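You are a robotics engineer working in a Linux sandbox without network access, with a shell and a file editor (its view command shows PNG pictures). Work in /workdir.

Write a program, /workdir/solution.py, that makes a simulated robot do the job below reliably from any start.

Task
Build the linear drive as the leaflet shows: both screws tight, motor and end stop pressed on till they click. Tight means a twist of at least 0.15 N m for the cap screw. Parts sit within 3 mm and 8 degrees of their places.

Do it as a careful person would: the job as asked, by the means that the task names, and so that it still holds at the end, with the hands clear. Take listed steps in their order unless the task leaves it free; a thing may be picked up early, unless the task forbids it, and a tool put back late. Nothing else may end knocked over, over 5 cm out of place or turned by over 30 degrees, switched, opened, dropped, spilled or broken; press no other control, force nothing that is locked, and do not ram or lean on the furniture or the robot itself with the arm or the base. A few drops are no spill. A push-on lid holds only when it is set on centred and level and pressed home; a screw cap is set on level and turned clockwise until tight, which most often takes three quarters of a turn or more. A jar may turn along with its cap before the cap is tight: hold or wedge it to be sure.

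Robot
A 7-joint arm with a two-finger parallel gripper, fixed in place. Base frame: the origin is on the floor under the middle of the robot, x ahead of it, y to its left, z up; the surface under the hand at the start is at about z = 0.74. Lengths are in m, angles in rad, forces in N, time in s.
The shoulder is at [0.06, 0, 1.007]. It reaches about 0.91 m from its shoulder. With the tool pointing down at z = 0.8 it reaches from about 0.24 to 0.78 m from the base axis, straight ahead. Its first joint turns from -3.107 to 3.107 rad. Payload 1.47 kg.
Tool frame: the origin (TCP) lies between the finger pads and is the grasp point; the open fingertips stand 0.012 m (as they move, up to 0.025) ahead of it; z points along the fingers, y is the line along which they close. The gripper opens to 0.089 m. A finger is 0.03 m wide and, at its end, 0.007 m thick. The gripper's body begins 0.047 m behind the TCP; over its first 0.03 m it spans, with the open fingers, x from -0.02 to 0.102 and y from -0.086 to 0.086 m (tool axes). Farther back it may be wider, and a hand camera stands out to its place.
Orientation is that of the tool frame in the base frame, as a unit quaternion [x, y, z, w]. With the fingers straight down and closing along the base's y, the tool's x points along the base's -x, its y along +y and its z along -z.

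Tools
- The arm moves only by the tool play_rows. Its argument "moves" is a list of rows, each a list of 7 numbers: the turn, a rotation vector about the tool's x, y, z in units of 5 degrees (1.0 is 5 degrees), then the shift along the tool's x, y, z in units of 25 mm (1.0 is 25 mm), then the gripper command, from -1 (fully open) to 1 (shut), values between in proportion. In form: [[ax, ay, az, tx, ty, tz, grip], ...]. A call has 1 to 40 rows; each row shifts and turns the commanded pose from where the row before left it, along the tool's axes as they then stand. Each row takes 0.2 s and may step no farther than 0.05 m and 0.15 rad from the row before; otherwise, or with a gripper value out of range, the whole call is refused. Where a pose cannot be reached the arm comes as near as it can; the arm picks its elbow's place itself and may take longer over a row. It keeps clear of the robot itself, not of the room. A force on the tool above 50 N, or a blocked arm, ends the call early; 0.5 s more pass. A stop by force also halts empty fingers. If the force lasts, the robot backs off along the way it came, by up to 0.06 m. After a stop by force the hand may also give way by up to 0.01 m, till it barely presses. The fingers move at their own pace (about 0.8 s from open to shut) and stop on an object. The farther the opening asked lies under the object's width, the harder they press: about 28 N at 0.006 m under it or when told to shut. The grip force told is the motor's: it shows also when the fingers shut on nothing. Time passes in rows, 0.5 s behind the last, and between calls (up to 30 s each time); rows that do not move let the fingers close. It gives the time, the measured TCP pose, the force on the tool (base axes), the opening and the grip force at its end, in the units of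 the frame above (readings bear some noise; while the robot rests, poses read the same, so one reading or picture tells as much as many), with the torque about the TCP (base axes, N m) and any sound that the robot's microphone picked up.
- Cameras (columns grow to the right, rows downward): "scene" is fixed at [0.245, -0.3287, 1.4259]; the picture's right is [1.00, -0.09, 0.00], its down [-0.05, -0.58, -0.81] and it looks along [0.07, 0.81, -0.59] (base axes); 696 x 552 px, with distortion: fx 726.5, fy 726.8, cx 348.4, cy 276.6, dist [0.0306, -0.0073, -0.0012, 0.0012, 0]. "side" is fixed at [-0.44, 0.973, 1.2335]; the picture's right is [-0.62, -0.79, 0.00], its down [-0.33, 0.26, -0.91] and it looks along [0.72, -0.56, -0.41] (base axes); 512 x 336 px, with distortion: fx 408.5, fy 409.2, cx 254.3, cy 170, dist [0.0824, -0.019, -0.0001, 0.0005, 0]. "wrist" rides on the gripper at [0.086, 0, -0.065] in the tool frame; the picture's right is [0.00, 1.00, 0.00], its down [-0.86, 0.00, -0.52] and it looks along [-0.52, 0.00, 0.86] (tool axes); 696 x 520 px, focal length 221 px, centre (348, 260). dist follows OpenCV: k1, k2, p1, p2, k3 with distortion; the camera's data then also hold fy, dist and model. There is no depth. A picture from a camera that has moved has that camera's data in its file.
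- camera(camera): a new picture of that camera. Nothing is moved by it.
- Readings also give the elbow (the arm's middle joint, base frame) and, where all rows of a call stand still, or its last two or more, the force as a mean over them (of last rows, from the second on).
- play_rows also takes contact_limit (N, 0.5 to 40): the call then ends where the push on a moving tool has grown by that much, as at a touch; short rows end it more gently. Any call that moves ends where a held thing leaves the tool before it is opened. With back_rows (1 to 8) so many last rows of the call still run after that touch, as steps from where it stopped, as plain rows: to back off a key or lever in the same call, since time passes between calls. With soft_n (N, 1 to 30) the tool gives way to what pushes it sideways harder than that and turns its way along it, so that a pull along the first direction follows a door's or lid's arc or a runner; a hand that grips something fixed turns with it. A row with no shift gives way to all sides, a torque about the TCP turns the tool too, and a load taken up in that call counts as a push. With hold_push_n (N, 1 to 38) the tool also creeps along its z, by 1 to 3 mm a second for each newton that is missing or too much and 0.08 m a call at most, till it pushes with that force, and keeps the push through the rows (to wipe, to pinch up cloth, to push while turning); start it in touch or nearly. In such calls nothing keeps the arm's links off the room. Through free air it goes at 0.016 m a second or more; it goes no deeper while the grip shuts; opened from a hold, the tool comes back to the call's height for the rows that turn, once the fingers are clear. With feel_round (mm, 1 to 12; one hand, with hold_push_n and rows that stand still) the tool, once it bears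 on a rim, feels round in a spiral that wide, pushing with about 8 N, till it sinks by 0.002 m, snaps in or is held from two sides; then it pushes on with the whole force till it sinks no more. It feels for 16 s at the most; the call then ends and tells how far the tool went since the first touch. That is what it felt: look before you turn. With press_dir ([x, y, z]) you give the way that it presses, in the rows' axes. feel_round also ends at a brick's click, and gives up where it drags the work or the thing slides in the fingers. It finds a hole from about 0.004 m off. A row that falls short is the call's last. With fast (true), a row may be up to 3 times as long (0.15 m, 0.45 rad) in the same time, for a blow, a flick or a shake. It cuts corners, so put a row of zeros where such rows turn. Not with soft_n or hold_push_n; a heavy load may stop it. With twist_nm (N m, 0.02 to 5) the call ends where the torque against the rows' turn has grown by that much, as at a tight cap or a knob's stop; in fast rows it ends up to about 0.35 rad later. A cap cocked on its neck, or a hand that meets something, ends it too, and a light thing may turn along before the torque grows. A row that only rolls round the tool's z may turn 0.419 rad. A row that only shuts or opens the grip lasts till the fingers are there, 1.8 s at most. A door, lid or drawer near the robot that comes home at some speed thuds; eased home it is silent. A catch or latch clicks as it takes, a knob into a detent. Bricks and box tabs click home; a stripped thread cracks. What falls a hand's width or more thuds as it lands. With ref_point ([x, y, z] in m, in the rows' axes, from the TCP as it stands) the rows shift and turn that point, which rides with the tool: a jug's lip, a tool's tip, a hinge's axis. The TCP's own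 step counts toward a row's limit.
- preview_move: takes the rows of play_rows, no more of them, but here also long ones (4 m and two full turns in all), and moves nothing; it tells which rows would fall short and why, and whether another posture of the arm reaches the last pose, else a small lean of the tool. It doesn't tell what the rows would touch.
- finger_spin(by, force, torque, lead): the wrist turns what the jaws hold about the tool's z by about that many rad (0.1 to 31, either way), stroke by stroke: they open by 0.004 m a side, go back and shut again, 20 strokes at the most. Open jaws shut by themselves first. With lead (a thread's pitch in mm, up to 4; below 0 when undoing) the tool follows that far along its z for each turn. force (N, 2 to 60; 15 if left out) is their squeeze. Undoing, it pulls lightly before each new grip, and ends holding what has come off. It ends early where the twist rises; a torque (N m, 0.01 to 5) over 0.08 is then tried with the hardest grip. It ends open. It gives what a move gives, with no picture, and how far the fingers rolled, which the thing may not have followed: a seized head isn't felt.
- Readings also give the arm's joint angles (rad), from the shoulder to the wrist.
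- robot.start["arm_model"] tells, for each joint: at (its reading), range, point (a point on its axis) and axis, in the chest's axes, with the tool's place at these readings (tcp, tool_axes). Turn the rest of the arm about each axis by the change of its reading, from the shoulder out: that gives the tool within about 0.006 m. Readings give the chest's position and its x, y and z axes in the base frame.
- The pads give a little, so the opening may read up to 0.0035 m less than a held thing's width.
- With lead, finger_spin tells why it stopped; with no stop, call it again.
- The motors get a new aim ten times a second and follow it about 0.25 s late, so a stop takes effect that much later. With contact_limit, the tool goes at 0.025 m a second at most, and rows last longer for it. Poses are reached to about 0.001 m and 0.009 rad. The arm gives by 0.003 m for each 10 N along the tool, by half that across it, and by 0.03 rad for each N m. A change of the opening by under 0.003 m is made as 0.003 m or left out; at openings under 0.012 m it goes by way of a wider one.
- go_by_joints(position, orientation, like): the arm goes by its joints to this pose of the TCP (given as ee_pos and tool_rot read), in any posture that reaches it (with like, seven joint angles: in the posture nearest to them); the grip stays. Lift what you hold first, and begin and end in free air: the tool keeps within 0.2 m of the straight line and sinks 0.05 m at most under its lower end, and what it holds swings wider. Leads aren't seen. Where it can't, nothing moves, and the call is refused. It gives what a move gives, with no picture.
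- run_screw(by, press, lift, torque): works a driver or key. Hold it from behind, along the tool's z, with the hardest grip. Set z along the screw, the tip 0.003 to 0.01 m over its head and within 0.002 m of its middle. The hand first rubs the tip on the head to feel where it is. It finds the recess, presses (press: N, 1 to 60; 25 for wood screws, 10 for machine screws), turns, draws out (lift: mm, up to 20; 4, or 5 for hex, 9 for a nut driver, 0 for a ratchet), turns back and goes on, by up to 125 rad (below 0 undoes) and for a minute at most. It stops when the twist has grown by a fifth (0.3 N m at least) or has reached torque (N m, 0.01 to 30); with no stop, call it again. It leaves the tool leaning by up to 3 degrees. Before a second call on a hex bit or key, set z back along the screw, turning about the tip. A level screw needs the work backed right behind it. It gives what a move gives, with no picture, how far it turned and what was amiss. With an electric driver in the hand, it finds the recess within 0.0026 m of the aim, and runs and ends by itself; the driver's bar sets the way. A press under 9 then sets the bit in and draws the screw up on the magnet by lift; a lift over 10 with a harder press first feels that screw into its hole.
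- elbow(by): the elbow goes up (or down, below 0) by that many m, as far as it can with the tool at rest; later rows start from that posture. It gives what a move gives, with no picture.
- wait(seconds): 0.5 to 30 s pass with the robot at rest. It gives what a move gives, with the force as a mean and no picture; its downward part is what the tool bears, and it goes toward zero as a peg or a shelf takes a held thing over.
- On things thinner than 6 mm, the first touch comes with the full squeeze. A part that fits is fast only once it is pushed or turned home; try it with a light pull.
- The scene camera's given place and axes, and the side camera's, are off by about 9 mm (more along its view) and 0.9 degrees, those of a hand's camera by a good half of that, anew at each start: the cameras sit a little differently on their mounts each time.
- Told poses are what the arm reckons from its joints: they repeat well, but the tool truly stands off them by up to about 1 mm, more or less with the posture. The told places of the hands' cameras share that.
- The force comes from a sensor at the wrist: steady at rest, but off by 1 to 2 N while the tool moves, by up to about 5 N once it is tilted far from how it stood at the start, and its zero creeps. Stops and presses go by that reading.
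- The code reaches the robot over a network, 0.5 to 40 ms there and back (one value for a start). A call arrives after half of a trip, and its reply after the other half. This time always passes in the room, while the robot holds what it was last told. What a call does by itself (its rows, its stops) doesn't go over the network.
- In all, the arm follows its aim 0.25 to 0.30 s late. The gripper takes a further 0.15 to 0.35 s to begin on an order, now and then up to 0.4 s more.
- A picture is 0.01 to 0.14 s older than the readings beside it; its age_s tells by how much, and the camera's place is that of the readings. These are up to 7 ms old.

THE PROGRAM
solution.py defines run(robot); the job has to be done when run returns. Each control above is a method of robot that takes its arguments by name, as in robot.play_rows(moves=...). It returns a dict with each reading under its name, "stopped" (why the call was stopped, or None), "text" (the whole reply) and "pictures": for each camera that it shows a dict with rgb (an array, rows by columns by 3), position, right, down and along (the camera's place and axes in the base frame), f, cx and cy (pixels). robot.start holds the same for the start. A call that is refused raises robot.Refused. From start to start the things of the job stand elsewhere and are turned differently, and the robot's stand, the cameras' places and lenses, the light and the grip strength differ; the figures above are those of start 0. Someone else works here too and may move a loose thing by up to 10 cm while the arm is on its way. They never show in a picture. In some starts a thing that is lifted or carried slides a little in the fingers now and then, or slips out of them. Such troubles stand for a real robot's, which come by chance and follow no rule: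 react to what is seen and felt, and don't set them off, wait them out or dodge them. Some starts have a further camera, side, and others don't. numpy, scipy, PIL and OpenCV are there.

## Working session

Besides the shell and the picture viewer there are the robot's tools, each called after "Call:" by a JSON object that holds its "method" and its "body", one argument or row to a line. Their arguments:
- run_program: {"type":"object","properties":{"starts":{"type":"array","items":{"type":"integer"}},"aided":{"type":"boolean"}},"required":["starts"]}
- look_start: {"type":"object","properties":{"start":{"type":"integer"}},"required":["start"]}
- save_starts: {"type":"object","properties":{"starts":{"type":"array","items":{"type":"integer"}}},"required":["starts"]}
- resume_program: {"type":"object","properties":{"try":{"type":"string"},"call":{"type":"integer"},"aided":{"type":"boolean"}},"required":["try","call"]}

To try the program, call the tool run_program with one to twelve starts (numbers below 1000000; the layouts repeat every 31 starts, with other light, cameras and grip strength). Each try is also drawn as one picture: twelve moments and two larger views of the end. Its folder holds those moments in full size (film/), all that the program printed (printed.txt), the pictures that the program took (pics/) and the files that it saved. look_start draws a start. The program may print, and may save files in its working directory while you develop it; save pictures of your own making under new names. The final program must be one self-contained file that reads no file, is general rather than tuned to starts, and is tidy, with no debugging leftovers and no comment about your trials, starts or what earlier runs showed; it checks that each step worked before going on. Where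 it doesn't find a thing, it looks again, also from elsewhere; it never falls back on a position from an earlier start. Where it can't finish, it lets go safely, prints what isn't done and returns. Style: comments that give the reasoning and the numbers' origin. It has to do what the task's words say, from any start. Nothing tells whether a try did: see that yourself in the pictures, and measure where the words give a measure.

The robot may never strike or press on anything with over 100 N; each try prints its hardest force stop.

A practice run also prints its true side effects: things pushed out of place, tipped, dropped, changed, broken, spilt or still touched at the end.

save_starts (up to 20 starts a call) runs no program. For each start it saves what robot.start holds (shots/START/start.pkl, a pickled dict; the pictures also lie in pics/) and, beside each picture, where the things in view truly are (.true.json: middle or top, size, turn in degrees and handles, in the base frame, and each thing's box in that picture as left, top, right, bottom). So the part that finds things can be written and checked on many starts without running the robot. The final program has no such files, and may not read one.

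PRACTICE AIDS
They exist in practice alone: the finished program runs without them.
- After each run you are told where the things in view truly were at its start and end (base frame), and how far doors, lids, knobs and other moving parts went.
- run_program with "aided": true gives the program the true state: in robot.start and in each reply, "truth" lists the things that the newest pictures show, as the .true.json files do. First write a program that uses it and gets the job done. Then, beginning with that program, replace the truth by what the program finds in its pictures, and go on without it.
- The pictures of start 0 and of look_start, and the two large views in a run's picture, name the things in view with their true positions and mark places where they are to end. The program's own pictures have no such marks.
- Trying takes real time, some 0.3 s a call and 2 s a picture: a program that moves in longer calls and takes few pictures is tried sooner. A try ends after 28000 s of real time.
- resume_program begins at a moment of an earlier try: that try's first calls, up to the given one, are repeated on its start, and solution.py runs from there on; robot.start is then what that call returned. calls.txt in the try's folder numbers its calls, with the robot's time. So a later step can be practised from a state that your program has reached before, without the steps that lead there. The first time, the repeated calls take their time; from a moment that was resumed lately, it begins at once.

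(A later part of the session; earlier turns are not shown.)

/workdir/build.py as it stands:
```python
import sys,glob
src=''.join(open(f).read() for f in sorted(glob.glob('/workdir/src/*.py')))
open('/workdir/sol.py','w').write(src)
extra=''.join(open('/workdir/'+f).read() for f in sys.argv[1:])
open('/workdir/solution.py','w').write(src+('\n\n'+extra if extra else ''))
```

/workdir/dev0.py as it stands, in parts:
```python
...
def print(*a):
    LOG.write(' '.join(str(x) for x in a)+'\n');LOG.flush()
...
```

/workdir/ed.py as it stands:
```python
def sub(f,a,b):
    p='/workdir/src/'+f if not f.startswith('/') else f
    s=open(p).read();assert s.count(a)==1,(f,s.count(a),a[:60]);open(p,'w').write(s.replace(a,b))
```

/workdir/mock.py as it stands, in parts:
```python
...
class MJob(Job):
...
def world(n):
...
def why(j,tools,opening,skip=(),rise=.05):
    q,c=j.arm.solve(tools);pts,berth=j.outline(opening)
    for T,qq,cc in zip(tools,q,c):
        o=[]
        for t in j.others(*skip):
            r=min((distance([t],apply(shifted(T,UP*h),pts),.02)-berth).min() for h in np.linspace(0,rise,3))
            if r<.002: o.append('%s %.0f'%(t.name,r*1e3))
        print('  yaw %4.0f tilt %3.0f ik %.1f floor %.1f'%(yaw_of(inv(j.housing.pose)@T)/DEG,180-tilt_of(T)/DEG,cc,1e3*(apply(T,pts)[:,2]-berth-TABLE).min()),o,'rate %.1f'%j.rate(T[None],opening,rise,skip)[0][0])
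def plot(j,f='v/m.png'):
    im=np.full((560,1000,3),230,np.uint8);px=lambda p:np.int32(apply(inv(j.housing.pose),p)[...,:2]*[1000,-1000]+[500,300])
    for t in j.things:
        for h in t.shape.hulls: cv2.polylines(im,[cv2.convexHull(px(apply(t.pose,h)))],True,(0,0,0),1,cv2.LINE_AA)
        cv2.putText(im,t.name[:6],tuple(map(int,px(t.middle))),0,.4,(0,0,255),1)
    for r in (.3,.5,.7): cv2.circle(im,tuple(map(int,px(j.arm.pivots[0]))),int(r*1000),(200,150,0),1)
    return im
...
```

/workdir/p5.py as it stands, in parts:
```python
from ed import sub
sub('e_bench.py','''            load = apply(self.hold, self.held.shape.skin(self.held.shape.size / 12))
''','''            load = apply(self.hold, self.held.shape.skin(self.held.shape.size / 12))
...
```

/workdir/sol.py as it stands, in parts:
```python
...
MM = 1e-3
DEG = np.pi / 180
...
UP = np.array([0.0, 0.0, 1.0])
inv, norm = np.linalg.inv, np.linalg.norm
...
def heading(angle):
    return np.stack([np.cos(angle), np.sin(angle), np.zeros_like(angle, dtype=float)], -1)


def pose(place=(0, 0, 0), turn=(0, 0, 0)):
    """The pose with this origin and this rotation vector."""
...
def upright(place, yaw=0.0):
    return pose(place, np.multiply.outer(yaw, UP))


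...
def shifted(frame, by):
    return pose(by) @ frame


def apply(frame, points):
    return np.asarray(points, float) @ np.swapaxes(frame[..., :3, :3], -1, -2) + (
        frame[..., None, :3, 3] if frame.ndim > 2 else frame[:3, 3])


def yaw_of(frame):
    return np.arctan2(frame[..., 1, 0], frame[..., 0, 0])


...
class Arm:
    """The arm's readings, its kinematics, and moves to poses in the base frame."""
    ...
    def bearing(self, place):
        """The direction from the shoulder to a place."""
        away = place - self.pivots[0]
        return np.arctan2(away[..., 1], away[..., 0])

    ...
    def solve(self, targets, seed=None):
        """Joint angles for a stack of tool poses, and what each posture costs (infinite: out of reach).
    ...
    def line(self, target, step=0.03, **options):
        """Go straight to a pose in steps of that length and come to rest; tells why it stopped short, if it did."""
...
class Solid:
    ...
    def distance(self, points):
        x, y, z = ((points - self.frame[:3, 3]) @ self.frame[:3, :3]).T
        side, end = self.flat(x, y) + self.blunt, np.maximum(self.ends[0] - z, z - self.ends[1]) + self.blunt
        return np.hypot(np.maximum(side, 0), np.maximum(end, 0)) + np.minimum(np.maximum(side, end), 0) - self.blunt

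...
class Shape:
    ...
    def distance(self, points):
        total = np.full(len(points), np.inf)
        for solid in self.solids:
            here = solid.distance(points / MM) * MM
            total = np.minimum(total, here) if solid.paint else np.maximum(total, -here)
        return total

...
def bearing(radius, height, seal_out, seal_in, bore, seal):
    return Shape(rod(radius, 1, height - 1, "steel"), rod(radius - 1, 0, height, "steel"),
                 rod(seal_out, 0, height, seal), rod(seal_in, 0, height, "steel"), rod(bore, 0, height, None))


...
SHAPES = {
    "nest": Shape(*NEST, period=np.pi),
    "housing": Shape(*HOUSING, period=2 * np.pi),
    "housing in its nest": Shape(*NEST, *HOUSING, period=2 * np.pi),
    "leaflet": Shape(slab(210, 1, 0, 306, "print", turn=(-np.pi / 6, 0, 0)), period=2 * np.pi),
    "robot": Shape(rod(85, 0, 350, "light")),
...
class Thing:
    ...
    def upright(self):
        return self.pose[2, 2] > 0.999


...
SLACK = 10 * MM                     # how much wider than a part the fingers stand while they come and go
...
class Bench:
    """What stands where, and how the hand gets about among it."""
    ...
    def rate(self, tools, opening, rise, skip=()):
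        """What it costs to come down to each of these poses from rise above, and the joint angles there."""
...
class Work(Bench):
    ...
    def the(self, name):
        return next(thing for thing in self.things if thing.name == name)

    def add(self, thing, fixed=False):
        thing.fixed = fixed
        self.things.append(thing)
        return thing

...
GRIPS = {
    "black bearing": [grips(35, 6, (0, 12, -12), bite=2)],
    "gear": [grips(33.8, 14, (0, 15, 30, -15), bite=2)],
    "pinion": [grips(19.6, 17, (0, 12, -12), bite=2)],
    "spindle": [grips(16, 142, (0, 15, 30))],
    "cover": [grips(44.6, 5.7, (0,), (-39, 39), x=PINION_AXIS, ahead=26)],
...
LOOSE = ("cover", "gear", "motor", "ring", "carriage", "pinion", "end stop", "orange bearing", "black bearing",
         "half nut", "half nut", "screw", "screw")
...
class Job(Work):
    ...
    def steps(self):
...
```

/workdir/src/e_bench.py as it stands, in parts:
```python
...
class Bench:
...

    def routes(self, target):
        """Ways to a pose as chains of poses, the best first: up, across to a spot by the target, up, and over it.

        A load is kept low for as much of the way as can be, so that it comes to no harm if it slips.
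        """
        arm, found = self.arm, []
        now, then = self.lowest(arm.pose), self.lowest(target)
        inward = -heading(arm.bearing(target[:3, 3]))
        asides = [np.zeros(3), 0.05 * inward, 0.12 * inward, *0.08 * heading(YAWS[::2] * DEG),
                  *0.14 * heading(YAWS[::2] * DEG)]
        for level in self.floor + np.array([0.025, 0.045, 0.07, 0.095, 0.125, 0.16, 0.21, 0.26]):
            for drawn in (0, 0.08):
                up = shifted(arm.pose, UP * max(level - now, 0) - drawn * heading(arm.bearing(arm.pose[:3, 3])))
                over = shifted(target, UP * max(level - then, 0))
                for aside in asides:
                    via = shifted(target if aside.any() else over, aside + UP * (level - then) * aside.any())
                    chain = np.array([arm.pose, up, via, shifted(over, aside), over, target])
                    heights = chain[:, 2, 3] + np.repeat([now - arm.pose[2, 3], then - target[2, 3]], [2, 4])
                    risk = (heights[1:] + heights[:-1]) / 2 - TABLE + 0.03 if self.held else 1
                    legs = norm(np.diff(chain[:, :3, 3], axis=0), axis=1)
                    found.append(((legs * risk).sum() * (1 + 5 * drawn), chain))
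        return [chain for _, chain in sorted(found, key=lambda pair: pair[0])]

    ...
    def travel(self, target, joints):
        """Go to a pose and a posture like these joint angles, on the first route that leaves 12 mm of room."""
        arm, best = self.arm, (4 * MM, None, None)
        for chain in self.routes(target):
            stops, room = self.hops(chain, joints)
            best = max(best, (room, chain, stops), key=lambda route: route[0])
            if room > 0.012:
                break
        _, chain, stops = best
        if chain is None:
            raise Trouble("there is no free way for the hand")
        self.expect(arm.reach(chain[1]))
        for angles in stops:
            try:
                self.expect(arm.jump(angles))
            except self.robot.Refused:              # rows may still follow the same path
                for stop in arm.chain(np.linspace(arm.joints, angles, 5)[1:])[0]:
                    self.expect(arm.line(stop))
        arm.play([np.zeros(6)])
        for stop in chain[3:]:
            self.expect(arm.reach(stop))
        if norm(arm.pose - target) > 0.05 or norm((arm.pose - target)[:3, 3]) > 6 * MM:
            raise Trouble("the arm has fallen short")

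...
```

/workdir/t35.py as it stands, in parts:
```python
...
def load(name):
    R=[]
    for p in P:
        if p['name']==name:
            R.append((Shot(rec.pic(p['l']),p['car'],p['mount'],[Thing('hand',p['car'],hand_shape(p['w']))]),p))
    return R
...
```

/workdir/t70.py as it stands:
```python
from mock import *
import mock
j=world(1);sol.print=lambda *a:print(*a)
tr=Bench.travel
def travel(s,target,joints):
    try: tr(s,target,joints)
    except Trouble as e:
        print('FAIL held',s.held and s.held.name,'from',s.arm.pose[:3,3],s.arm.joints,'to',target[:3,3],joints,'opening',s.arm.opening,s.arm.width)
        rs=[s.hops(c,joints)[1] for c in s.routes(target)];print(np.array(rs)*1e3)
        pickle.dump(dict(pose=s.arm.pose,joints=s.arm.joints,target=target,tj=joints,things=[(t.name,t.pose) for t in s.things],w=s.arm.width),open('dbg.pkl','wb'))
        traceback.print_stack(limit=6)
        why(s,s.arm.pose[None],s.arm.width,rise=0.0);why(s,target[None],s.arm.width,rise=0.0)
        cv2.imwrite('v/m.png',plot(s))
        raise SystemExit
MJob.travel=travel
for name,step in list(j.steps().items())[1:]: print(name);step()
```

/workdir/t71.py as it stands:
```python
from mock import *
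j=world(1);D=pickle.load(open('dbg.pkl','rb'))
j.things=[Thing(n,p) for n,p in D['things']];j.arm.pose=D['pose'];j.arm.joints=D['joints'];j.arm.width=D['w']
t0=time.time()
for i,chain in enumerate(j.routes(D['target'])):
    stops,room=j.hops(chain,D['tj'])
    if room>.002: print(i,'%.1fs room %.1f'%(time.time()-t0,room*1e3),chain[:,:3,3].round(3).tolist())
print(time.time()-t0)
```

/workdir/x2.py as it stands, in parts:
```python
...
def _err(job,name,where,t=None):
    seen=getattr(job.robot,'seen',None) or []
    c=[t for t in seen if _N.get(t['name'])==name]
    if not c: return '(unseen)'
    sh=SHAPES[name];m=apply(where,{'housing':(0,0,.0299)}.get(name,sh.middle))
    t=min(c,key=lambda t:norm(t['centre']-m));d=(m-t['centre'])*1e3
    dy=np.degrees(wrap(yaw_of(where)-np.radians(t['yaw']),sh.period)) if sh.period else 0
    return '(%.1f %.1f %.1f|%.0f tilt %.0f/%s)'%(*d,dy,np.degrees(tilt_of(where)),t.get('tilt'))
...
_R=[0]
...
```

```bash
cd /workdir && pkill -f mock.py; cat > e9.py <<'E'
from ed import sub
sub('e_bench.py','''    def routes(self, target):
        """Ways to a pose as chains of poses, the best first: up, across to a spot by the target, up, and over it.

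        A load is kept low for as much of the way as can be, so that it comes to no harm if it slips.
        """''','''    def routes(self, target, joints):
        """Ways to a pose as chains of poses, the best first: up, across to a spot by the target, up, and over it.

        A load is kept low for as much of the way as can be, so that it comes to no harm if it slips. Far out, the
        arm can't reach high over the target, and comes in on a slant.
        """''')
sub('e_bench.py','''        for level in self.floor + np.array([0.025, 0.045, 0.07, 0.095, 0.125, 0.16, 0.21, 0.26]):
            for drawn in (0, 0.08):
                up = shifted(arm.pose, UP * max(level - now, 0) - drawn * heading(arm.bearing(arm.pose[:3, 3])))
                over = shifted(target, UP * max(level - then, 0))
                for aside in asides:
                    via = shifted(target if aside.any() else over, aside + UP * (level - then) * aside.any())
                    chain = np.array([arm.pose, up, via, shifted(over, aside), over, target])
''','''        strain = arm.solve(shifted(target, np.outer(np.arange(1, 31) * 0.01, UP)), joints)[1]
        headroom = 0.01 * np.cumprod(np.isfinite(strain)).sum()
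        for level in self.floor + np.array([0.025, 0.045, 0.07, 0.095, 0.125, 0.16, 0.21, 0.26]):
            for drawn in (0, 0.08):
                up = shifted(arm.pose, UP * max(level - now, 0) - drawn * heading(arm.bearing(arm.pose[:3, 3])))
                rise = max(level - then, 0)
                over = shifted(target, UP * min(rise, headroom))
                for aside in asides:
                    via = shifted(target, aside + UP * (level - then if aside.any() else rise))
                    chain = np.array([arm.pose, up, via, shifted(target, aside + UP * rise), over, target])
''')
sub('e_bench.py','for chain in self.routes(target):','for chain in self.routes(target, joints):')
E
python e9.py; python build.py && sed -i "s/routes(D\['target'\])/routes(D['target'],D['tj'])/" t71.py && sed -i "s/routes(target)/routes(target,joints)/" t70.py && python t71.py | (head -12; echo; wc -l)
```

```text
7 0.3s room 10.8 [[0.391, 0.5, 0.971], [0.391, 0.5, 0.971], [0.472, 0.491, 0.927], [0.472, 0.491, 0.927], [0.541, 0.531, 0.889], [0.541, 0.531, 0.819]]
13 0.5s room 12.6 [[0.391, 0.5, 0.971], [0.391, 0.5, 0.971], [0.507, 0.494, 0.927], [0.507, 0.494, 0.927], [0.541, 0.531, 0.889], [0.541, 0.531, 0.819]]
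22 0.7s room 16.7 [[0.391, 0.5, 0.971], [0.391, 0.5, 0.976], [0.461, 0.531, 0.977], [0.461, 0.531, 0.977], [0.541, 0.531, 0.889], [0.541, 0.531, 0.819]]
24 0.8s room 19.5 [[0.391, 0.5, 0.971], [0.391, 0.5, 0.976], [0.401, 0.531, 0.977], [0.401, 0.531, 0.977], [0.541, 0.531, 0.889], [0.541, 0.531, 0.819]]
25 0.9s room 20.0 [[0.391, 0.5, 0.971], [0.391, 0.5, 0.976], [0.472, 0.491, 0.977], [0.472, 0.491, 0.977], [0.541, 0.531, 0.889], [0.541, 0.531, 0.819]]
32 1.1s room 10.3 [[0.391, 0.5, 0.971], [0.391, 0.5, 0.971], [0.501, 0.462, 0.927], [0.501, 0.462, 0.927], [0.541, 0.531, 0.889], [0.541, 0.531, 0.819]]
35 1.2s room 20.0 [[0.391, 0.5, 0.971], [0.391, 0.5, 0.976], [0.42, 0.461, 0.977], [0.42, 0.461, 0.977], [0.541, 0.531, 0.889], [0.541, 0.531, 0.819]]
36 1.2s room 4.0 [[0.391, 0.5, 0.971], [0.391, 0.5, 0.971], [0.501, 0.462, 0.892], [0.501, 0.462, 0.892], [0.541, 0.531, 0.889], [0.541, 0.531, 0.819]]
38 1.3s room 20.0 [[0.391, 0.5, 0.971], [0.391, 0.5, 0.976], [0.507, 0.494, 0.977], [0.507, 0.494, 0.977], [0.541, 0.531, 0.889], [0.541, 0.531, 0.819]]
40 1.4s room 20.0 [[0.391, 0.5, 0.971], [0.391, 0.5, 0.971], [0.461, 0.442, 0.927], [0.461, 0.442, 0.927], [0.541, 0.531, 0.889], [0.541, 0.531, 0.819]]
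55 1.7s room 20.0 [[0.391, 0.5, 0.971], [0.391, 0.5, 0.976], [0.501, 0.462, 0.977], [0.501, 0.462, 0.977], [0.541, 0.531, 0.889], [0.541, 0.531, 0.819]]
60 1.9s room 20.0 [[0.391, 0.5, 0.971], [0.391, 0.5, 0.976], [0.461, 0.442, 0.977], [0.461, 0.442, 0.977], [0.541, 0.531, 0.889], [0.541, 0.531, 0.819]]

22
```

```bash
cd /workdir && cp sol.py /tmp/sol_mock.py; (python mock.py "[1,9,3,5,7,11,13,15,17,19,21,23,25,27,29]" > m1.txt 2>&1 & python mock.py "[14,16,18,20,22,24,26,28,30,0,2,4,6,8,10,12]" > m2.txt 2>&1; wait); cat m1.txt m2.txt
```

```text
Still running in the background as job /tmp/bash_jobs.1000/62131e4e7040 (pid 13249).
```

```bash
cd /workdir && cat > xf.py <<'E'
# ---- forced branches (dev only)
_S=int(_os.getcwd().split('start')[1].split('_')[0]) if 'runs' in _os.getcwd() else -1
_done=set()
_pk0=Bench.pick
def _pick(s,t,way):
    _pk0(s,t,way)
    if t.name in _done: return
    if t.name=='spindle':
        _done.add(t.name);d={249:.02,257:.012,260:.016,248:.007}.get(_S,0);log('   FORCED spindle sag',d)
        s.hold=inv(s.arm.pose)@shifted(s.arm.pose@s.hold,UP*d);s.likeness.follow=lambda h,shot:h
    if t.name=='carriage':
        _done.add(t.name);a={249:12,257:-12,260:9,248:-20}.get(_S,0);log('   FORCED carriage yaw',a)
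        s.hold=s.hold@upright((0,0,0),a*DEG);s.likeness.follow=lambda h,shot:h
    if t.name=='motor' and _S in(260,):
        _done.add(t.name);log('   FORCED motor sag')
        s.hold=inv(s.arm.pose)@shifted(s.arm.pose@s.hold,UP*.008);s.likeness.follow=lambda h,shot:h
Bench.pick=_pick
_bd0=Arm.bear_down
def _bd(s,f,steps):
    r=_bd0(s,f,steps)
    if f==1 and s.pose[2,3]>.9 and s.laden and 'lean' not in _done:
        _done.add('lean');log('   FORCED lean',s.line(shifted(s.pose,3*MM*heading(_S*2.)),contact_limit=8))
    return r
Arm.bear_down=_bd
E
cat >> x2.py <<'E'
_settle1=settle
def settle(t,*a,**k):
    p=t.middle;r=_settle1(t,*a,**k)
    if t.name=='end stop' and p[2]>.9:
        class _J: robot=_R[0]
        log('    end stop off',((t.middle-p)*1e3).round(1),'share %.2f'%r,'seen',_err(_J,'end stop',t.pose))
    return r
E
cat m1.txt m2.txt
```

```text
1 | 42s 1
9 cove:4.2 | 43s 1
3 half:2.2 | 74s 
5 >scre:2.9 | 103s 1
7 >cove:0.9 >scre:1.8 >scre:1.2 | 109s 
11 >scre:1.9 >scre:1.4 | 73s 
13 cove:6.5 >moto:0.2 >half:2.0 | 144s 1
14 pini:2.3 >cove:1.2 >half:0.4 >half:0.6 | 99s 
16 pini:2.0 | 73s 
18 >cove:0.9 | 90s 
20 >cove:1.1 >half:0.6 | 87s 
22 >cove:1.3 | 95s 
24 >cove:0.7 >half:0.7 | 98s 4
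```

```bash
cd /workdir && cat m1.txt m2.txt
```

```text
1 | 42s 1
9 cove:4.2 | 43s 1
3 half:2.2 | 74s 
5 >scre:2.9 | 103s 1
7 >cove:0.9 >scre:1.8 >scre:1.2 | 109s 
11 >scre:1.9 >scre:1.4 | 73s 
13 cove:6.5 >moto:0.2 >half:2.0 | 144s 1
15 | 63s 3
14 pini:2.3 >cove:1.2 >half:0.4 >half:0.6 | 99s 
16 pini:2.0 | 73s 
18 >cove:0.9 | 90s 
20 >cove:1.1 >half:0.6 | 87s 
22 >cove:1.3 | 95s 
24 >cove:0.7 >half:0.7 | 98s 4
26 >cove:0.8 | 70s 
28 pini:2.3 >cove:0.7 | 99s 
30 >cove:0.7 >half:0.4 | 135s 
0 | 63s 
2 | 69s 
4 >half:0.6 | 66s 1
6 | 67s 
```

```bash
cd /workdir && cat m1.txt | tail -2; pkill -f "mock.py \[1,9"; sed -e 's/world(1)/world(int(sys.argv[1]))/' -i t70.py; timeout 300 python t70.py 17 2>&1 | tail -50
```

```text
13 cove:6.5 >moto:0.2 >half:2.0 | 144s 1
15 | 63s 3
```

```bash
cd /workdir && cat m2.txt | tail -4; cat > t72.py <<'E'
from mock import *
import faulthandler
faulthandler.dump_traceback_later(int(sys.argv[2]),exit=True)
j=world(int(sys.argv[1]));t0=time.time();sol.print=lambda *a:print(*a,flush=True)
tr=Bench.travel
def travel(s,target,joints):
    a=time.time()
    try: tr(s,target,joints)
    finally:
        if time.time()-a>2: print('  slow travel %.1f'%(time.time()-a),s.held and s.held.name,target[:3,3],flush=True)
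MJob.travel=travel
for name,step in list(j.steps().items())[1:]: print(name,'%.0f'%(time.time()-t0),j.out[-3:],flush=True);step()
E
python t72.py 17 150 2>&1 | tail -40
```

```text
6 | 67s 
8 >moto:0.2 >half:0.6 | 122s 
10 >cove:0.8 >half:0.4 | 98s 6
12 >cove:0.8 | 68s 
the black bearing 0 []
the gears 2 ['blac:0.6']
Trying again: the hand has no room for the pinion.
Trying again: the hand has no room for the pinion.
Timeout (0:02:30)!
Thread 0x00007f7a556e8780 (most recent call first):
  File "/workdir/sol.py", line 156 in solve
  File "/workdir/sol.py", line 1098 in rate
  File "/workdir/sol.py", line 1489 in plan
  File "/workdir/sol.py", line 1550 in shift
  File "/workdir/mock.py", line 35 in shift
  File "/workdir/sol.py", line 1709 in prepare
  File "/workdir/sol.py", line 1692 in attempt
  File "/workdir/sol.py", line 1377 in persist
  File "/workdir/sol.py", line 1701 in install
  File "/workdir/sol.py", line 1753 in build_in
  File "/workdir/sol.py", line 1822 in gears
  File "/workdir/t72.py", line 12 in <module>
```

```bash
cd /workdir && grep -h "^17 " a.txt b.txt h1.txt h2.txt mc1.txt mc2.txt 2>/dev/null | head -5; grep -h "pick pinion" runs/03*_start172/log.txt runs/*_start48/log.txt runs/*_start110/log.txt runs/*_start17/log.txt 2>/dev/null; cat > t73.py <<'E'
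from mock import *
j=world(17);sol.print=lambda *a:print(*a,flush=True)
cv2.imwrite('v/m.png',plot(j))
t=j.the('pinion');print(t.middle,norm((t.middle-j.arm.pivots[0])[:2]))
g=GRIPS['pinion'][0];T=t.pose@g.tools;c,q=j.rate(T,g.width+SLACK,.05,[t]);print(np.isfinite(c).sum())
q,ci=j.arm.solve(T);ok=np.isfinite(ci);print(ok.sum());why(j,T[ok],g.width+SLACK,[t])
E
python t73.py
```

```text
  190 360s pick pinion [0.6874 0.1933 0.752 ] w 20 lean 0 cost 0.3
  153 219s pick pinion [0.6867 0.194  0.752 ] w 20 lean 0 cost 0.3
  121 199s pick pinion [0.6866 0.1934 0.752 ] lean 0 yaw-bearing -144
[0.687 0.194 0.752] 0.6562018134689968
0
72
  yaw  139 tilt   0 ik 0.0 floor 17.3 ['leaflet -6'] rate inf
  yaw  139 tilt  12 ik 0.0 floor 17.3 ['leaflet -6'] rate inf
  yaw  139 tilt  12 ik 0.2 floor 17.3 ['leaflet -6'] rate inf
  yaw  154 tilt   0 ik 0.0 floor 17.3 ['leaflet -6'] rate inf
  yaw  154 tilt  12 ik 0.0 floor 17.3 ['leaflet -5'] rate inf
  yaw  154 tilt  12 ik 0.1 floor 17.3 ['leaflet -6'] rate inf
  yaw  169 tilt   0 ik 0.0 floor 17.3 ['leaflet -6'] rate inf
  yaw  169 tilt  12 ik 0.0 floor 17.3 ['leaflet -6'] rate inf
  yaw  169 tilt  12 ik 0.0 floor 17.3 ['leaflet -6'] rate inf
  yaw -176 tilt   0 ik 0.0 floor 17.3 ['leaflet -6'] rate inf
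  yaw -176 tilt  12 ik 0.0 floor 17.3 ['leaflet -6'] rate inf
  yaw -176 tilt  12 ik 0.0 floor 17.3 ['leaflet -6'] rate inf
  yaw -161 tilt   0 ik 0.0 floor 17.3 ['leaflet -6'] rate inf
  yaw -161 tilt  12 ik 0.0 floor 17.3 ['leaflet -6'] rate inf
  yaw -161 tilt  12 ik 0.0 floor 17.3 ['leaflet -6'] rate inf
  yaw -146 tilt   0 ik 0.0 floor 17.3 ['leaflet -6'] rate inf
  yaw -146 tilt  12 ik 0.0 floor 17.3 ['leaflet -6'] rate inf
  yaw -146 tilt  12 ik 0.0 floor 17.3 ['leaflet -6'] rate inf
  yaw -131 tilt   0 ik 0.0 floor 17.3 ['leaflet -6'] rate inf
  yaw -131 tilt  12 ik 0.0 floor 17.3 ['leaflet -6'] rate inf
  yaw -131 tilt  12 ik 0.0 floor 17.3 ['leaflet -4'] rate inf
  yaw -116 tilt   0 ik 0.0 floor 17.3 ['leaflet -4'] rate inf
  yaw -116 tilt  12 ik 0.1 floor 17.3 ['leaflet -6'] rate inf
  yaw -116 tilt  12 ik 0.0 floor 17.3 ['leaflet -3'] rate inf
  yaw -101 tilt   0 ik 0.2 floor 17.3 ['leaflet -3'] rate inf
  yaw -101 tilt  12 ik 0.8 floor 17.3 ['leaflet -6'] rate inf
  yaw -101 tilt  12 ik 0.0 floor 17.3 ['leaflet -1'] rate inf
  yaw  -86 tilt   0 ik 1.1 floor 17.3 ['leaflet -3'] rate inf
  yaw  -86 tilt  12 ik 2.0 floor 17.3 ['leaflet -6'] rate inf
  yaw  -86 tilt  12 ik 0.5 floor 17.3 ['leaflet -2'] rate inf
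  yaw  -71 tilt   0 ik 1.9 floor 17.3 ['leaflet -4'] rate inf
  yaw  -71 tilt  12 ik 3.3 floor 17.3 ['leaflet -6'] rate inf
  yaw  -71 tilt  12 ik 1.2 floor 17.3 ['leaflet -3'] rate inf
  yaw  -56 tilt   0 ik 0.8 floor 17.3 ['leaflet -5'] rate inf
  yaw  -56 tilt  12 ik 1.7 floor 17.3 ['leaflet -6'] rate inf
  yaw  -56 tilt  12 ik 0.4 floor 17.3 ['leaflet -4'] rate inf
  yaw  -41 tilt   0 ik 0.1 floor 17.3 ['leaflet -6'] rate inf
  yaw  -41 tilt  12 ik 0.5 floor 17.3 ['leaflet -6'] rate inf
  yaw  -41 tilt  12 ik 0.0 floor 17.3 ['leaflet -5'] rate inf
  yaw  -26 tilt   0 ik 0.0 floor 17.3 ['leaflet -6'] rate inf
  yaw  -26 tilt  12 ik 0.1 floor 17.3 ['leaflet -6'] rate inf
  yaw  -26 tilt  12 ik 0.0 floor 17.3 ['leaflet -6'] rate inf
  yaw  -11 tilt   0 ik 0.0 floor 17.3 ['leaflet -6'] rate inf
  yaw  -11 tilt  12 ik 0.0 floor 17.3 ['leaflet -6'] rate inf
  yaw  -11 tilt  12 ik 0.0 floor 17.3 ['leaflet -6'] rate inf
  yaw    4 tilt   0 ik 0.0 floor 17.3 ['leaflet -6'] rate inf
  yaw    4 tilt  12 ik 0.0 floor 17.3 ['leaflet -6'] rate inf
  yaw    4 tilt  12 ik 0.0 floor 17.3 ['leaflet -6'] rate inf
  yaw   19 tilt   0 ik 0.0 floor 17.3 ['leaflet -6'] rate inf
  yaw   19 tilt  12 ik 0.0 floor 17.3 ['leaflet -6'] rate inf
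  yaw   19 tilt  12 ik 0.0 floor 17.3 ['leaflet -6'] rate inf
  yaw   34 tilt   0 ik 0.0 floor 17.3 ['leaflet -6'] rate inf
  yaw   34 tilt  12 ik 0.0 floor 17.3 ['leaflet -6'] rate inf
  yaw   34 tilt  12 ik 0.0 floor 17.3 ['leaflet -6'] rate inf
  yaw   49 tilt   0 ik 0.0 floor 17.3 ['leaflet -6'] rate inf
  yaw   49 tilt  12 ik 0.0 floor 17.3 ['leaflet -5'] rate inf
  yaw   49 tilt  12 ik 0.0 floor 17.3 ['leaflet -6'] rate inf
  yaw   64 tilt   0 ik 0.0 floor 17.3 ['leaflet -6'] rate inf
  yaw   64 tilt  12 ik 0.0 floor 17.3 ['leaflet -6'] rate inf
  yaw   64 tilt  12 ik 0.1 floor 17.3 ['leaflet -6'] rate inf
  yaw   79 tilt   0 ik 0.0 floor 17.3 ['leaflet -6'] rate inf
  yaw   79 tilt  12 ik 0.0 floor 17.3 ['leaflet -6'] rate inf
  yaw   79 tilt  12 ik 0.2 floor 17.3 ['leaflet -6'] rate inf
  yaw   94 tilt   0 ik 0.0 floor 17.3 ['leaflet -6'] rate inf
  yaw   94 tilt  12 ik 0.0 floor 17.3 ['leaflet -5'] rate inf
  yaw   94 tilt  12 ik 0.2 floor 17.3 ['leaflet -6'] rate inf
  yaw  109 tilt   0 ik 0.0 floor 17.3 ['leaflet -6'] rate inf
  yaw  109 tilt  12 ik 0.0 floor 17.3 ['leaflet -6'] rate inf
  yaw  109 tilt  12 ik 0.3 floor 17.3 ['leaflet -6'] rate inf
  yaw  124 tilt   0 ik 0.0 floor 17.3 ['leaflet -6'] rate inf
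  yaw  124 tilt  12 ik 0.0 floor 17.3 ['leaflet -5'] rate inf
  yaw  124 tilt  12 ik 0.2 floor 17.3 ['leaflet -6'] rate inf
```

View /workdir/v/m.png

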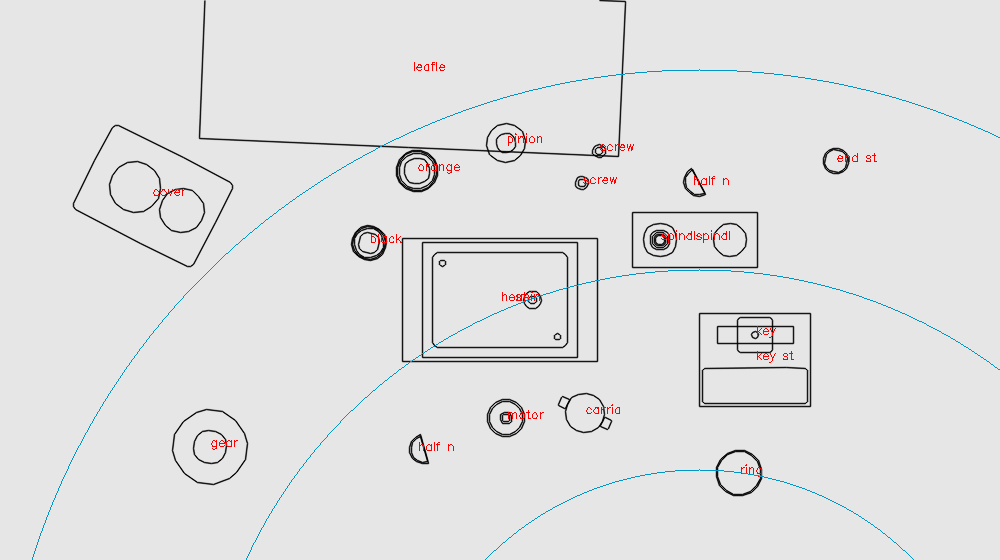

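```bash
cd /workdir && cat > t74.py <<'E'
from vz import *
import glob,collections
R=collections.defaultdict(list);LEAF=pickle.load(open('leaf.pkl','rb'))
for d in sorted(glob.glob('runs/03[6-9]_*')+glob.glob('runs/040_*')):
    fs=sorted(glob.glob(d+'/state_*.pkl'),key=lambda f:int(f.split('_')[-1][:-4]))
    if not fs: continue
    s=pickle.load(open(fs[0],'rb'));n=int(d.split('start')[1].split('_')[0]);H=s['things'][s['housing']][1]
    L=[p for nm,p,*_ in s['things'] if nm=='leaflet']
    if not L: R[n%31].append('%d none'%n);continue
    p=inv(H)@L[0];lf=Thing('leaflet',L[0])
    gap=min((distance([lf],apply(q,np.vstack(SHAPES[nm].hulls)),.3).min(),nm) for nm,q,*_ in s['things'] if nm in LOOSE)
    R[n%31].append('%d (%.0f %.0f %.0f) gap %.0f'%(n,*p[:2,3]*1e3,yaw_of(p)/DEG,gap[0]*1e3));LEAF[n%31]=p
for k in sorted(R): print(k,R[k])
pickle.dump(LEAF,open('leaf.pkl','wb'))
E
python t74.py
```

```text
0 ['124 (-40 210 -7) gap 40', '217 (-40 211 -7) gap 39']
1 ['125 (-117 184 2) gap 39', '218 (-117 184 2) gap 37']
2 ['126 (-102 207 1) gap 95', '219 (-101 208 0) gap 96']
3 ['127 (-66 183 -1) gap 42', '220 (-66 183 -1) gap 42']
4 ['128 (-136 173 12) gap 27', '221 (-135 173 12) gap 26']
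5 ['160 (-118 174 3) gap 41', '191 (-118 174 3) gap 40']
6 ['161 (-95 226 1) gap 46']
7 ['162 (-73 187 -8) gap 48', '193 (-73 186 -8) gap 47']
8 ['163 (-122 214 7) gap 63']
9 ['164 (-173 200 -12) gap 52']
10 ['165 (-119 234 0) gap 43']
11 ['166 (-156 201 -0) gap 28', '197 (-156 201 -0) gap 28']
12 ['105 (-179 190 -6) gap 51', '229 (-179 190 -6) gap 50']
13 ['168 (-91 196 -0) gap 36']
14 ['107 (-182 211 -8) gap 36', '231 (-224 217 -8) gap 45']
15 ['170 (-109 216 5) gap 49']
16 ['171 (-181 197 -1) gap 43']
17 ['172 (-95 226 -3) gap 43']
18 ['173 (-97 187 -0) gap 40']
19 ['205 (-178 217 3) gap 43', '205 (-178 217 3) gap 43']
20 ['113 (-76 227 4) gap 64', '237 (-75 226 4) gap 65']
21 ['207 (-149 224 -1) gap 46']
22 ['115 (-149 215 -0) gap 29', '208 (-150 214 -0) gap 29']
23 ['209 (-32 230 -3) gap 28']
24 ['117 (-21 174 -1) gap 24', '241 (-21 173 -1) gap 23']
25 ['211 (-182 172 -1) gap 42', '211 (-182 172 -1) gap 42']
26 ['212 (-125 198 -5) gap 42']
27 ['213 (-107 189 13) gap 32']
28 ['214 (-136 210 -7) gap 40']
29 ['122 (-133 232 -2) gap 25', '246 (-134 232 -2) gap 25']
30 ['123 (-243 150 1) gap 35', '216 (-243 150 1) gap 35']
```

```bash
cd /workdir; (timeout 500 python mock.py "[17,21,25,29]" > m1.txt 2>&1 & timeout 500 python mock.py "[19,23,27]" > m2.txt 2>&1; wait); cat m1.txt m2.txt; python build.py dev.py x2.py xf.py
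```

```text
17 >cove:1.1 | 58s 
21 >half:0.5 | 57s 5
25 cove:5.4 | 68s 1
29 pini:3.2 >cove:0.8 half:2.1 >half:0.9 | 84s 
19 >cove:1.1 | 69s 
23 | 71s 
27 | 46s 
```

Call:
{"method": "run_program", "body": {
  "starts": [249,257,260,248],
  "aided": true
}}

```text
start 249: the program ran to its end; ended at 1340 s after 876 calls; force stops 0; side effects: none; picture: runs/041_start249/film.png
truly, at the start (base frame, m): small black ball bearing middle [0.301, 0.362, 0.745], turned 133.0 degrees; white gear wheel middle [0.202, 0.411, 0.751], turned -31.0 degrees; brass pinion middle [0.301, 0.572, 0.752], turned 8.0 degrees; short threaded spindle middle [0.566, 0.41, 0.835], turned -45.0 degrees; blue housing cover middle [0.191, 0.639, 0.748], turned -21.0 degrees; large orange ball bearing middle [0.067, 0.517, 0.746], turned 3.0 degrees; red buffer ring middle [0.547, 0.527, 0.745], turned -109.0 degrees; bronze half nut middle [0.233, 0.501, 0.753], turned -139.0 degrees; bronze half nut middle [0.691, 0.351, 0.753], turned -177.0 degrees; green nut carriage middle [0.406, 0.28, 0.757], turned -77.0 degrees; cap screw middle [0.385, 0.339, 0.75], turned -90.0 degrees; cap screw middle [0.284, 0.288, 0.75], turned -61.0 degrees; yellow end stop middle [0.643, 0.203, 0.749], turned 143.0 degrees; black motor middle [0.601, 0.478, 0.778], turned -135.0 degrees; tee handled hex key middle [0.566, 0.276, 0.798], turned -45.0 degrees
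truly, at the end (base frame, m): small black ball bearing middle [0.397, 0.495, 0.756], turned 116.0 degrees; white gear wheel middle [0.397, 0.495, 0.773], turned -53.0 degrees; brass pinion middle [0.434, 0.457, 0.774], turned -16.0 degrees; short threaded spindle middle [0.397, 0.495, 0.841], turned -49.0 degrees; blue housing cover middle [0.411, 0.481, 0.795], turned -45.0 degrees; large orange ball bearing middle [0.397, 0.495, 0.802], turned 3.0 degrees; red buffer ring middle [0.397, 0.495, 0.813], turned -125.0 degrees; bronze half nut middle [0.402, 0.501, 0.831], turned 41.0 degrees; bronze half nut middle [0.391, 0.49, 0.831], turned -138.0 degrees; green nut carriage middle [0.397, 0.495, 0.835], turned -45.0 degrees; cap screw middle [0.478, 0.466, 0.789], turned -83.0 degrees; cap screw middle [0.344, 0.495, 0.789], turned -53.0 degrees; yellow end stop middle [0.397, 0.496, 0.928], turned -157.0 degrees; black motor middle [0.434, 0.457, 0.815], turned -105.0 degrees; gear housing middle [0.411, 0.481, 0.77], turned -45.0 degrees; leaflet middle [0.528, 0.757, 0.873], turned -43.0 degrees
The linear drive is built.

start 257: the program ran to its end; ended at 1369 s after 872 calls; force stops 0; side effects: none; picture: runs/041_start257/film.png
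truly, at the start (base frame, m): small black ball bearing middle [0.005, 0.576, 0.745], turned -107.0 degrees; white gear wheel middle [0.09, 0.624, 0.751], turned -148.0 degrees; brass pinion middle [0.287, 0.287, 0.752], turned -178.0 degrees; short threaded spindle middle [0.495, 0.41, 0.835], turned -45.0 degrees; blue housing cover middle [0.193, 0.728, 0.748], turned -51.0 degrees; large orange ball bearing middle [0.141, 0.508, 0.746], turned 126.0 degrees; red buffer ring middle [0.356, 0.61, 0.745], turned -161.0 degrees; bronze half nut middle [0.179, 0.321, 0.753], turned -59.0 degrees; bronze half nut middle [0.201, 0.538, 0.753], turned 171.0 degrees; green nut carriage middle [0.382, 0.144, 0.757], turned 177.0 degrees; cap screw middle [0.145, 0.386, 0.75], turned -67.0 degrees; cap screw middle [0.675, 0.368, 0.75], turned -112.0 degrees; yellow end stop middle [0.25, 0.422, 0.749], turned 74.0 degrees; black motor middle [0.595, 0.413, 0.778], turned -2.0 degrees; gear housing middle [0.339, 0.481, 0.77], turned -45.0 degrees; tee handled hex key middle [0.495, 0.276, 0.798], turned -45.0 degrees
truly, at the end (base frame, m): small black ball bearing middle [0.326, 0.495, 0.756], turned -168.0 degrees; white gear wheel middle [0.326, 0.495, 0.773], turned 175.0 degrees; brass pinion middle [0.363, 0.457, 0.774], turned -137.0 degrees; short threaded spindle middle [0.326, 0.495, 0.841], turned -3.0 degrees; blue housing cover middle [0.34, 0.481, 0.795], turned -45.0 degrees; large orange ball bearing middle [0.326, 0.495, 0.802], turned 127.0 degrees; red buffer ring middle [0.326, 0.495, 0.813], turned -130.0 degrees; bronze half nut middle [0.332, 0.5, 0.831], turned 44.0 degrees; bronze half nut middle [0.321, 0.489, 0.831], turned -137.0 degrees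; green nut carriage middle [0.326, 0.494, 0.835], turned 136.0 degrees; cap screw middle [0.407, 0.466, 0.789], turned -76.0 degrees; cap screw middle [0.274, 0.495, 0.789], turned -128.0 degrees; yellow end stop middle [0.326, 0.494, 0.928], turned 103.0 degrees; black motor middle [0.363, 0.457, 0.815], turned -16.0 degrees; gear housing middle [0.34, 0.481, 0.77], turned -45.0 degrees; leaflet middle [0.437, 0.798, 0.873], turned -57.0 degrees
The linear drive is built.

start 260: the program ran to its end; ended at 3799 s after 3303 calls; force stops 0; side effects: none; picture: runs/041_start260/film.png
truly, at the start (base frame, m): small black ball bearing middle [0.02, 0.475, 0.745], turned -14.0 degrees; white gear wheel middle [0.01, 0.639, 0.751], turned 175.0 degrees; brass pinion middle [0.236, 0.67, 0.752], turned 16.0 degrees; short threaded spindle middle [0.46, 0.445, 0.835], turned -45.0 degrees; blue housing cover middle [0.17, 0.758, 0.748], turned 44.0 degrees; large orange ball bearing middle [0.134, 0.623, 0.746], turned -72.0 degrees; red buffer ring middle [0.208, 0.283, 0.745], turned 77.0 degrees; bronze half nut middle [0.29, 0.269, 0.753], turned -40.0 degrees; bronze half nut middle [0.261, 0.354, 0.753], turned 174.0 degrees; green nut carriage middle [0.207, 0.395, 0.757], turned 75.0 degrees; cap screw middle [0.564, 0.528, 0.75], turned 47.0 degrees; cap screw middle [0.589, 0.577, 0.75], turned -18.0 degrees; yellow end stop middle [0.367, 0.193, 0.749], turned -66.0 degrees; black motor middle [0.49, 0.175, 0.778], turned -108.0 degrees; tee handled hex key middle [0.46, 0.311, 0.798], turned -45.0 degrees; gear housing middle [0.304, 0.516, 0.77], turned -45.0 degrees
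truly, at the end (base frame, m): small black ball bearing middle [0.29, 0.53, 0.756], turned -29.0 degrees; white gear wheel middle [0.29, 0.53, 0.773], turned 166.0 degrees; brass pinion middle [0.327, 0.492, 0.774], turned -19.0 degrees; short threaded spindle middle [0.29, 0.529, 0.841], turned -14.0 degrees; blue housing cover middle [0.304, 0.516, 0.795], turned -45.0 degrees; large orange ball bearing middle [0.29, 0.529, 0.802], turned -101.0 degrees; red buffer ring middle [0.29, 0.529, 0.813], turned 32.0 degrees; bronze half nut middle [0.296, 0.534, 0.831], turned 43.0 degrees; bronze half nut middle [0.285, 0.524, 0.831], turned -139.0 degrees; green nut carriage middle [0.29, 0.529, 0.835], turned 134.0 degrees; cap screw middle [0.371, 0.501, 0.789], turned 110.0 degrees; cap screw middle [0.237, 0.53, 0.789], turned 22.0 degrees; yellow end stop middle [0.367, 0.193, 0.749], turned -66.0 degrees; black motor middle [0.51, 0.396, 0.787], turned -68.0 degrees; tee handled hex key middle [0.459, 0.312, 0.798], turned -45.0 degrees; gear housing middle [0.304, 0.516, 0.77], turned -45.0 degrees
Trying again: the hand met something.
Trying again: the key is not where it was.
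Trying again: the motor won't go home.
Trying again: the motor won't go home.
Trying again: the motor won't go home.
Trying again: the motor won't go home.
Trying again: the motor won't go home.
Trying again: the motor won't go home.
Trying again: the motor won't go home.
Trying again: the motor won't go home.
Trying again: the motor won't go home.
Trying again: the motor won't go home.
Trying again: the motor won't go home.
Trying again: the motor won't go home.
Trying again: the motor won't go home.
Trying again: the motor won't go home.
Trying again: the motor won't go home.
Trying again: the motor won't go home.
Trying again: the motor won't go home.
Trying again: the motor won't go home.
Trying again: the motor won't go home.
Trying again: the motor won't go home.
Trying again: the motor won't go home.
Trying again: the motor won't go home.
Trying again: the motor won't go home.
Trying again: the motor won't go home.
Stopped: the motor won't go home. Not done: the motor, the end stop.

start 248: the program ran to its end; ended at 1435 s after 913 calls; force stops 0; side effects: none; picture: runs/041_start248/film.png
truly, at the start (base frame, m): small black ball bearing middle [0.001, 0.637, 0.745], turned -68.0 degrees; white gear wheel middle [0.156, 0.513, 0.751], turned -1.0 degrees; brass pinion middle [0.182, 0.39, 0.752], turned -76.0 degrees; short threaded spindle middle [0.495, 0.41, 0.835], turned -45.0 degrees; blue housing cover middle [0.13, 0.697, 0.748], turned -103.0 degrees; large orange ball bearing middle [0.077, 0.569, 0.746], turned -134.0 degrees; red buffer ring middle [0.274, 0.251, 0.745], turned 35.0 degrees; bronze half nut middle [0.097, 0.397, 0.753], turned 125.0 degrees; bronze half nut middle [0.269, 0.409, 0.753], turned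 -129.0 degrees; green nut carriage middle [0.576, 0.434, 0.757], turned -151.0 degrees; cap screw middle [0.384, 0.613, 0.75], turned 138.0 degrees; cap screw middle [0.509, 0.488, 0.75], turned -147.0 degrees; yellow end stop middle [0.641, 0.4, 0.749], turned -142.0 degrees; black motor middle [0.448, 0.499, 0.778], turned 179.0 degrees; tee handled hex key middle [0.495, 0.276, 0.798], turned -45.0 degrees
truly, at the end (base frame, m): small black ball bearing middle [0.326, 0.495, 0.756], turned -128.0 degrees; white gear wheel middle [0.326, 0.495, 0.773], turned -17.0 degrees; brass pinion middle [0.363, 0.457, 0.774], turned -118.0 degrees; short threaded spindle middle [0.326, 0.495, 0.841], turned -21.0 degrees; blue housing cover middle [0.34, 0.481, 0.795], turned -45.0 degrees; large orange ball bearing middle [0.326, 0.495, 0.802], turned -160.0 degrees; red buffer ring middle [0.326, 0.495, 0.813], turned 97.0 degrees; bronze half nut middle [0.332, 0.501, 0.831], turned 47.0 degrees; bronze half nut middle [0.321, 0.49, 0.831], turned -132.0 degrees; green nut carriage middle [0.326, 0.495, 0.835], turned -45.0 degrees; cap screw middle [0.273, 0.495, 0.789], turned 104.0 degrees; cap screw middle [0.407, 0.466, 0.789], turned -137.0 degrees; yellow end stop middle [0.327, 0.495, 0.928], turned -82.0 degrees; black motor middle [0.363, 0.458, 0.815], turned -165.0 degrees; gear housing middle [0.34, 0.481, 0.77], turned -45.0 degrees; tee handled hex key middle [0.493, 0.276, 0.798], turned -45.0 degrees
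Trying again: there is no free way for the hand.
The linear drive is built.
```

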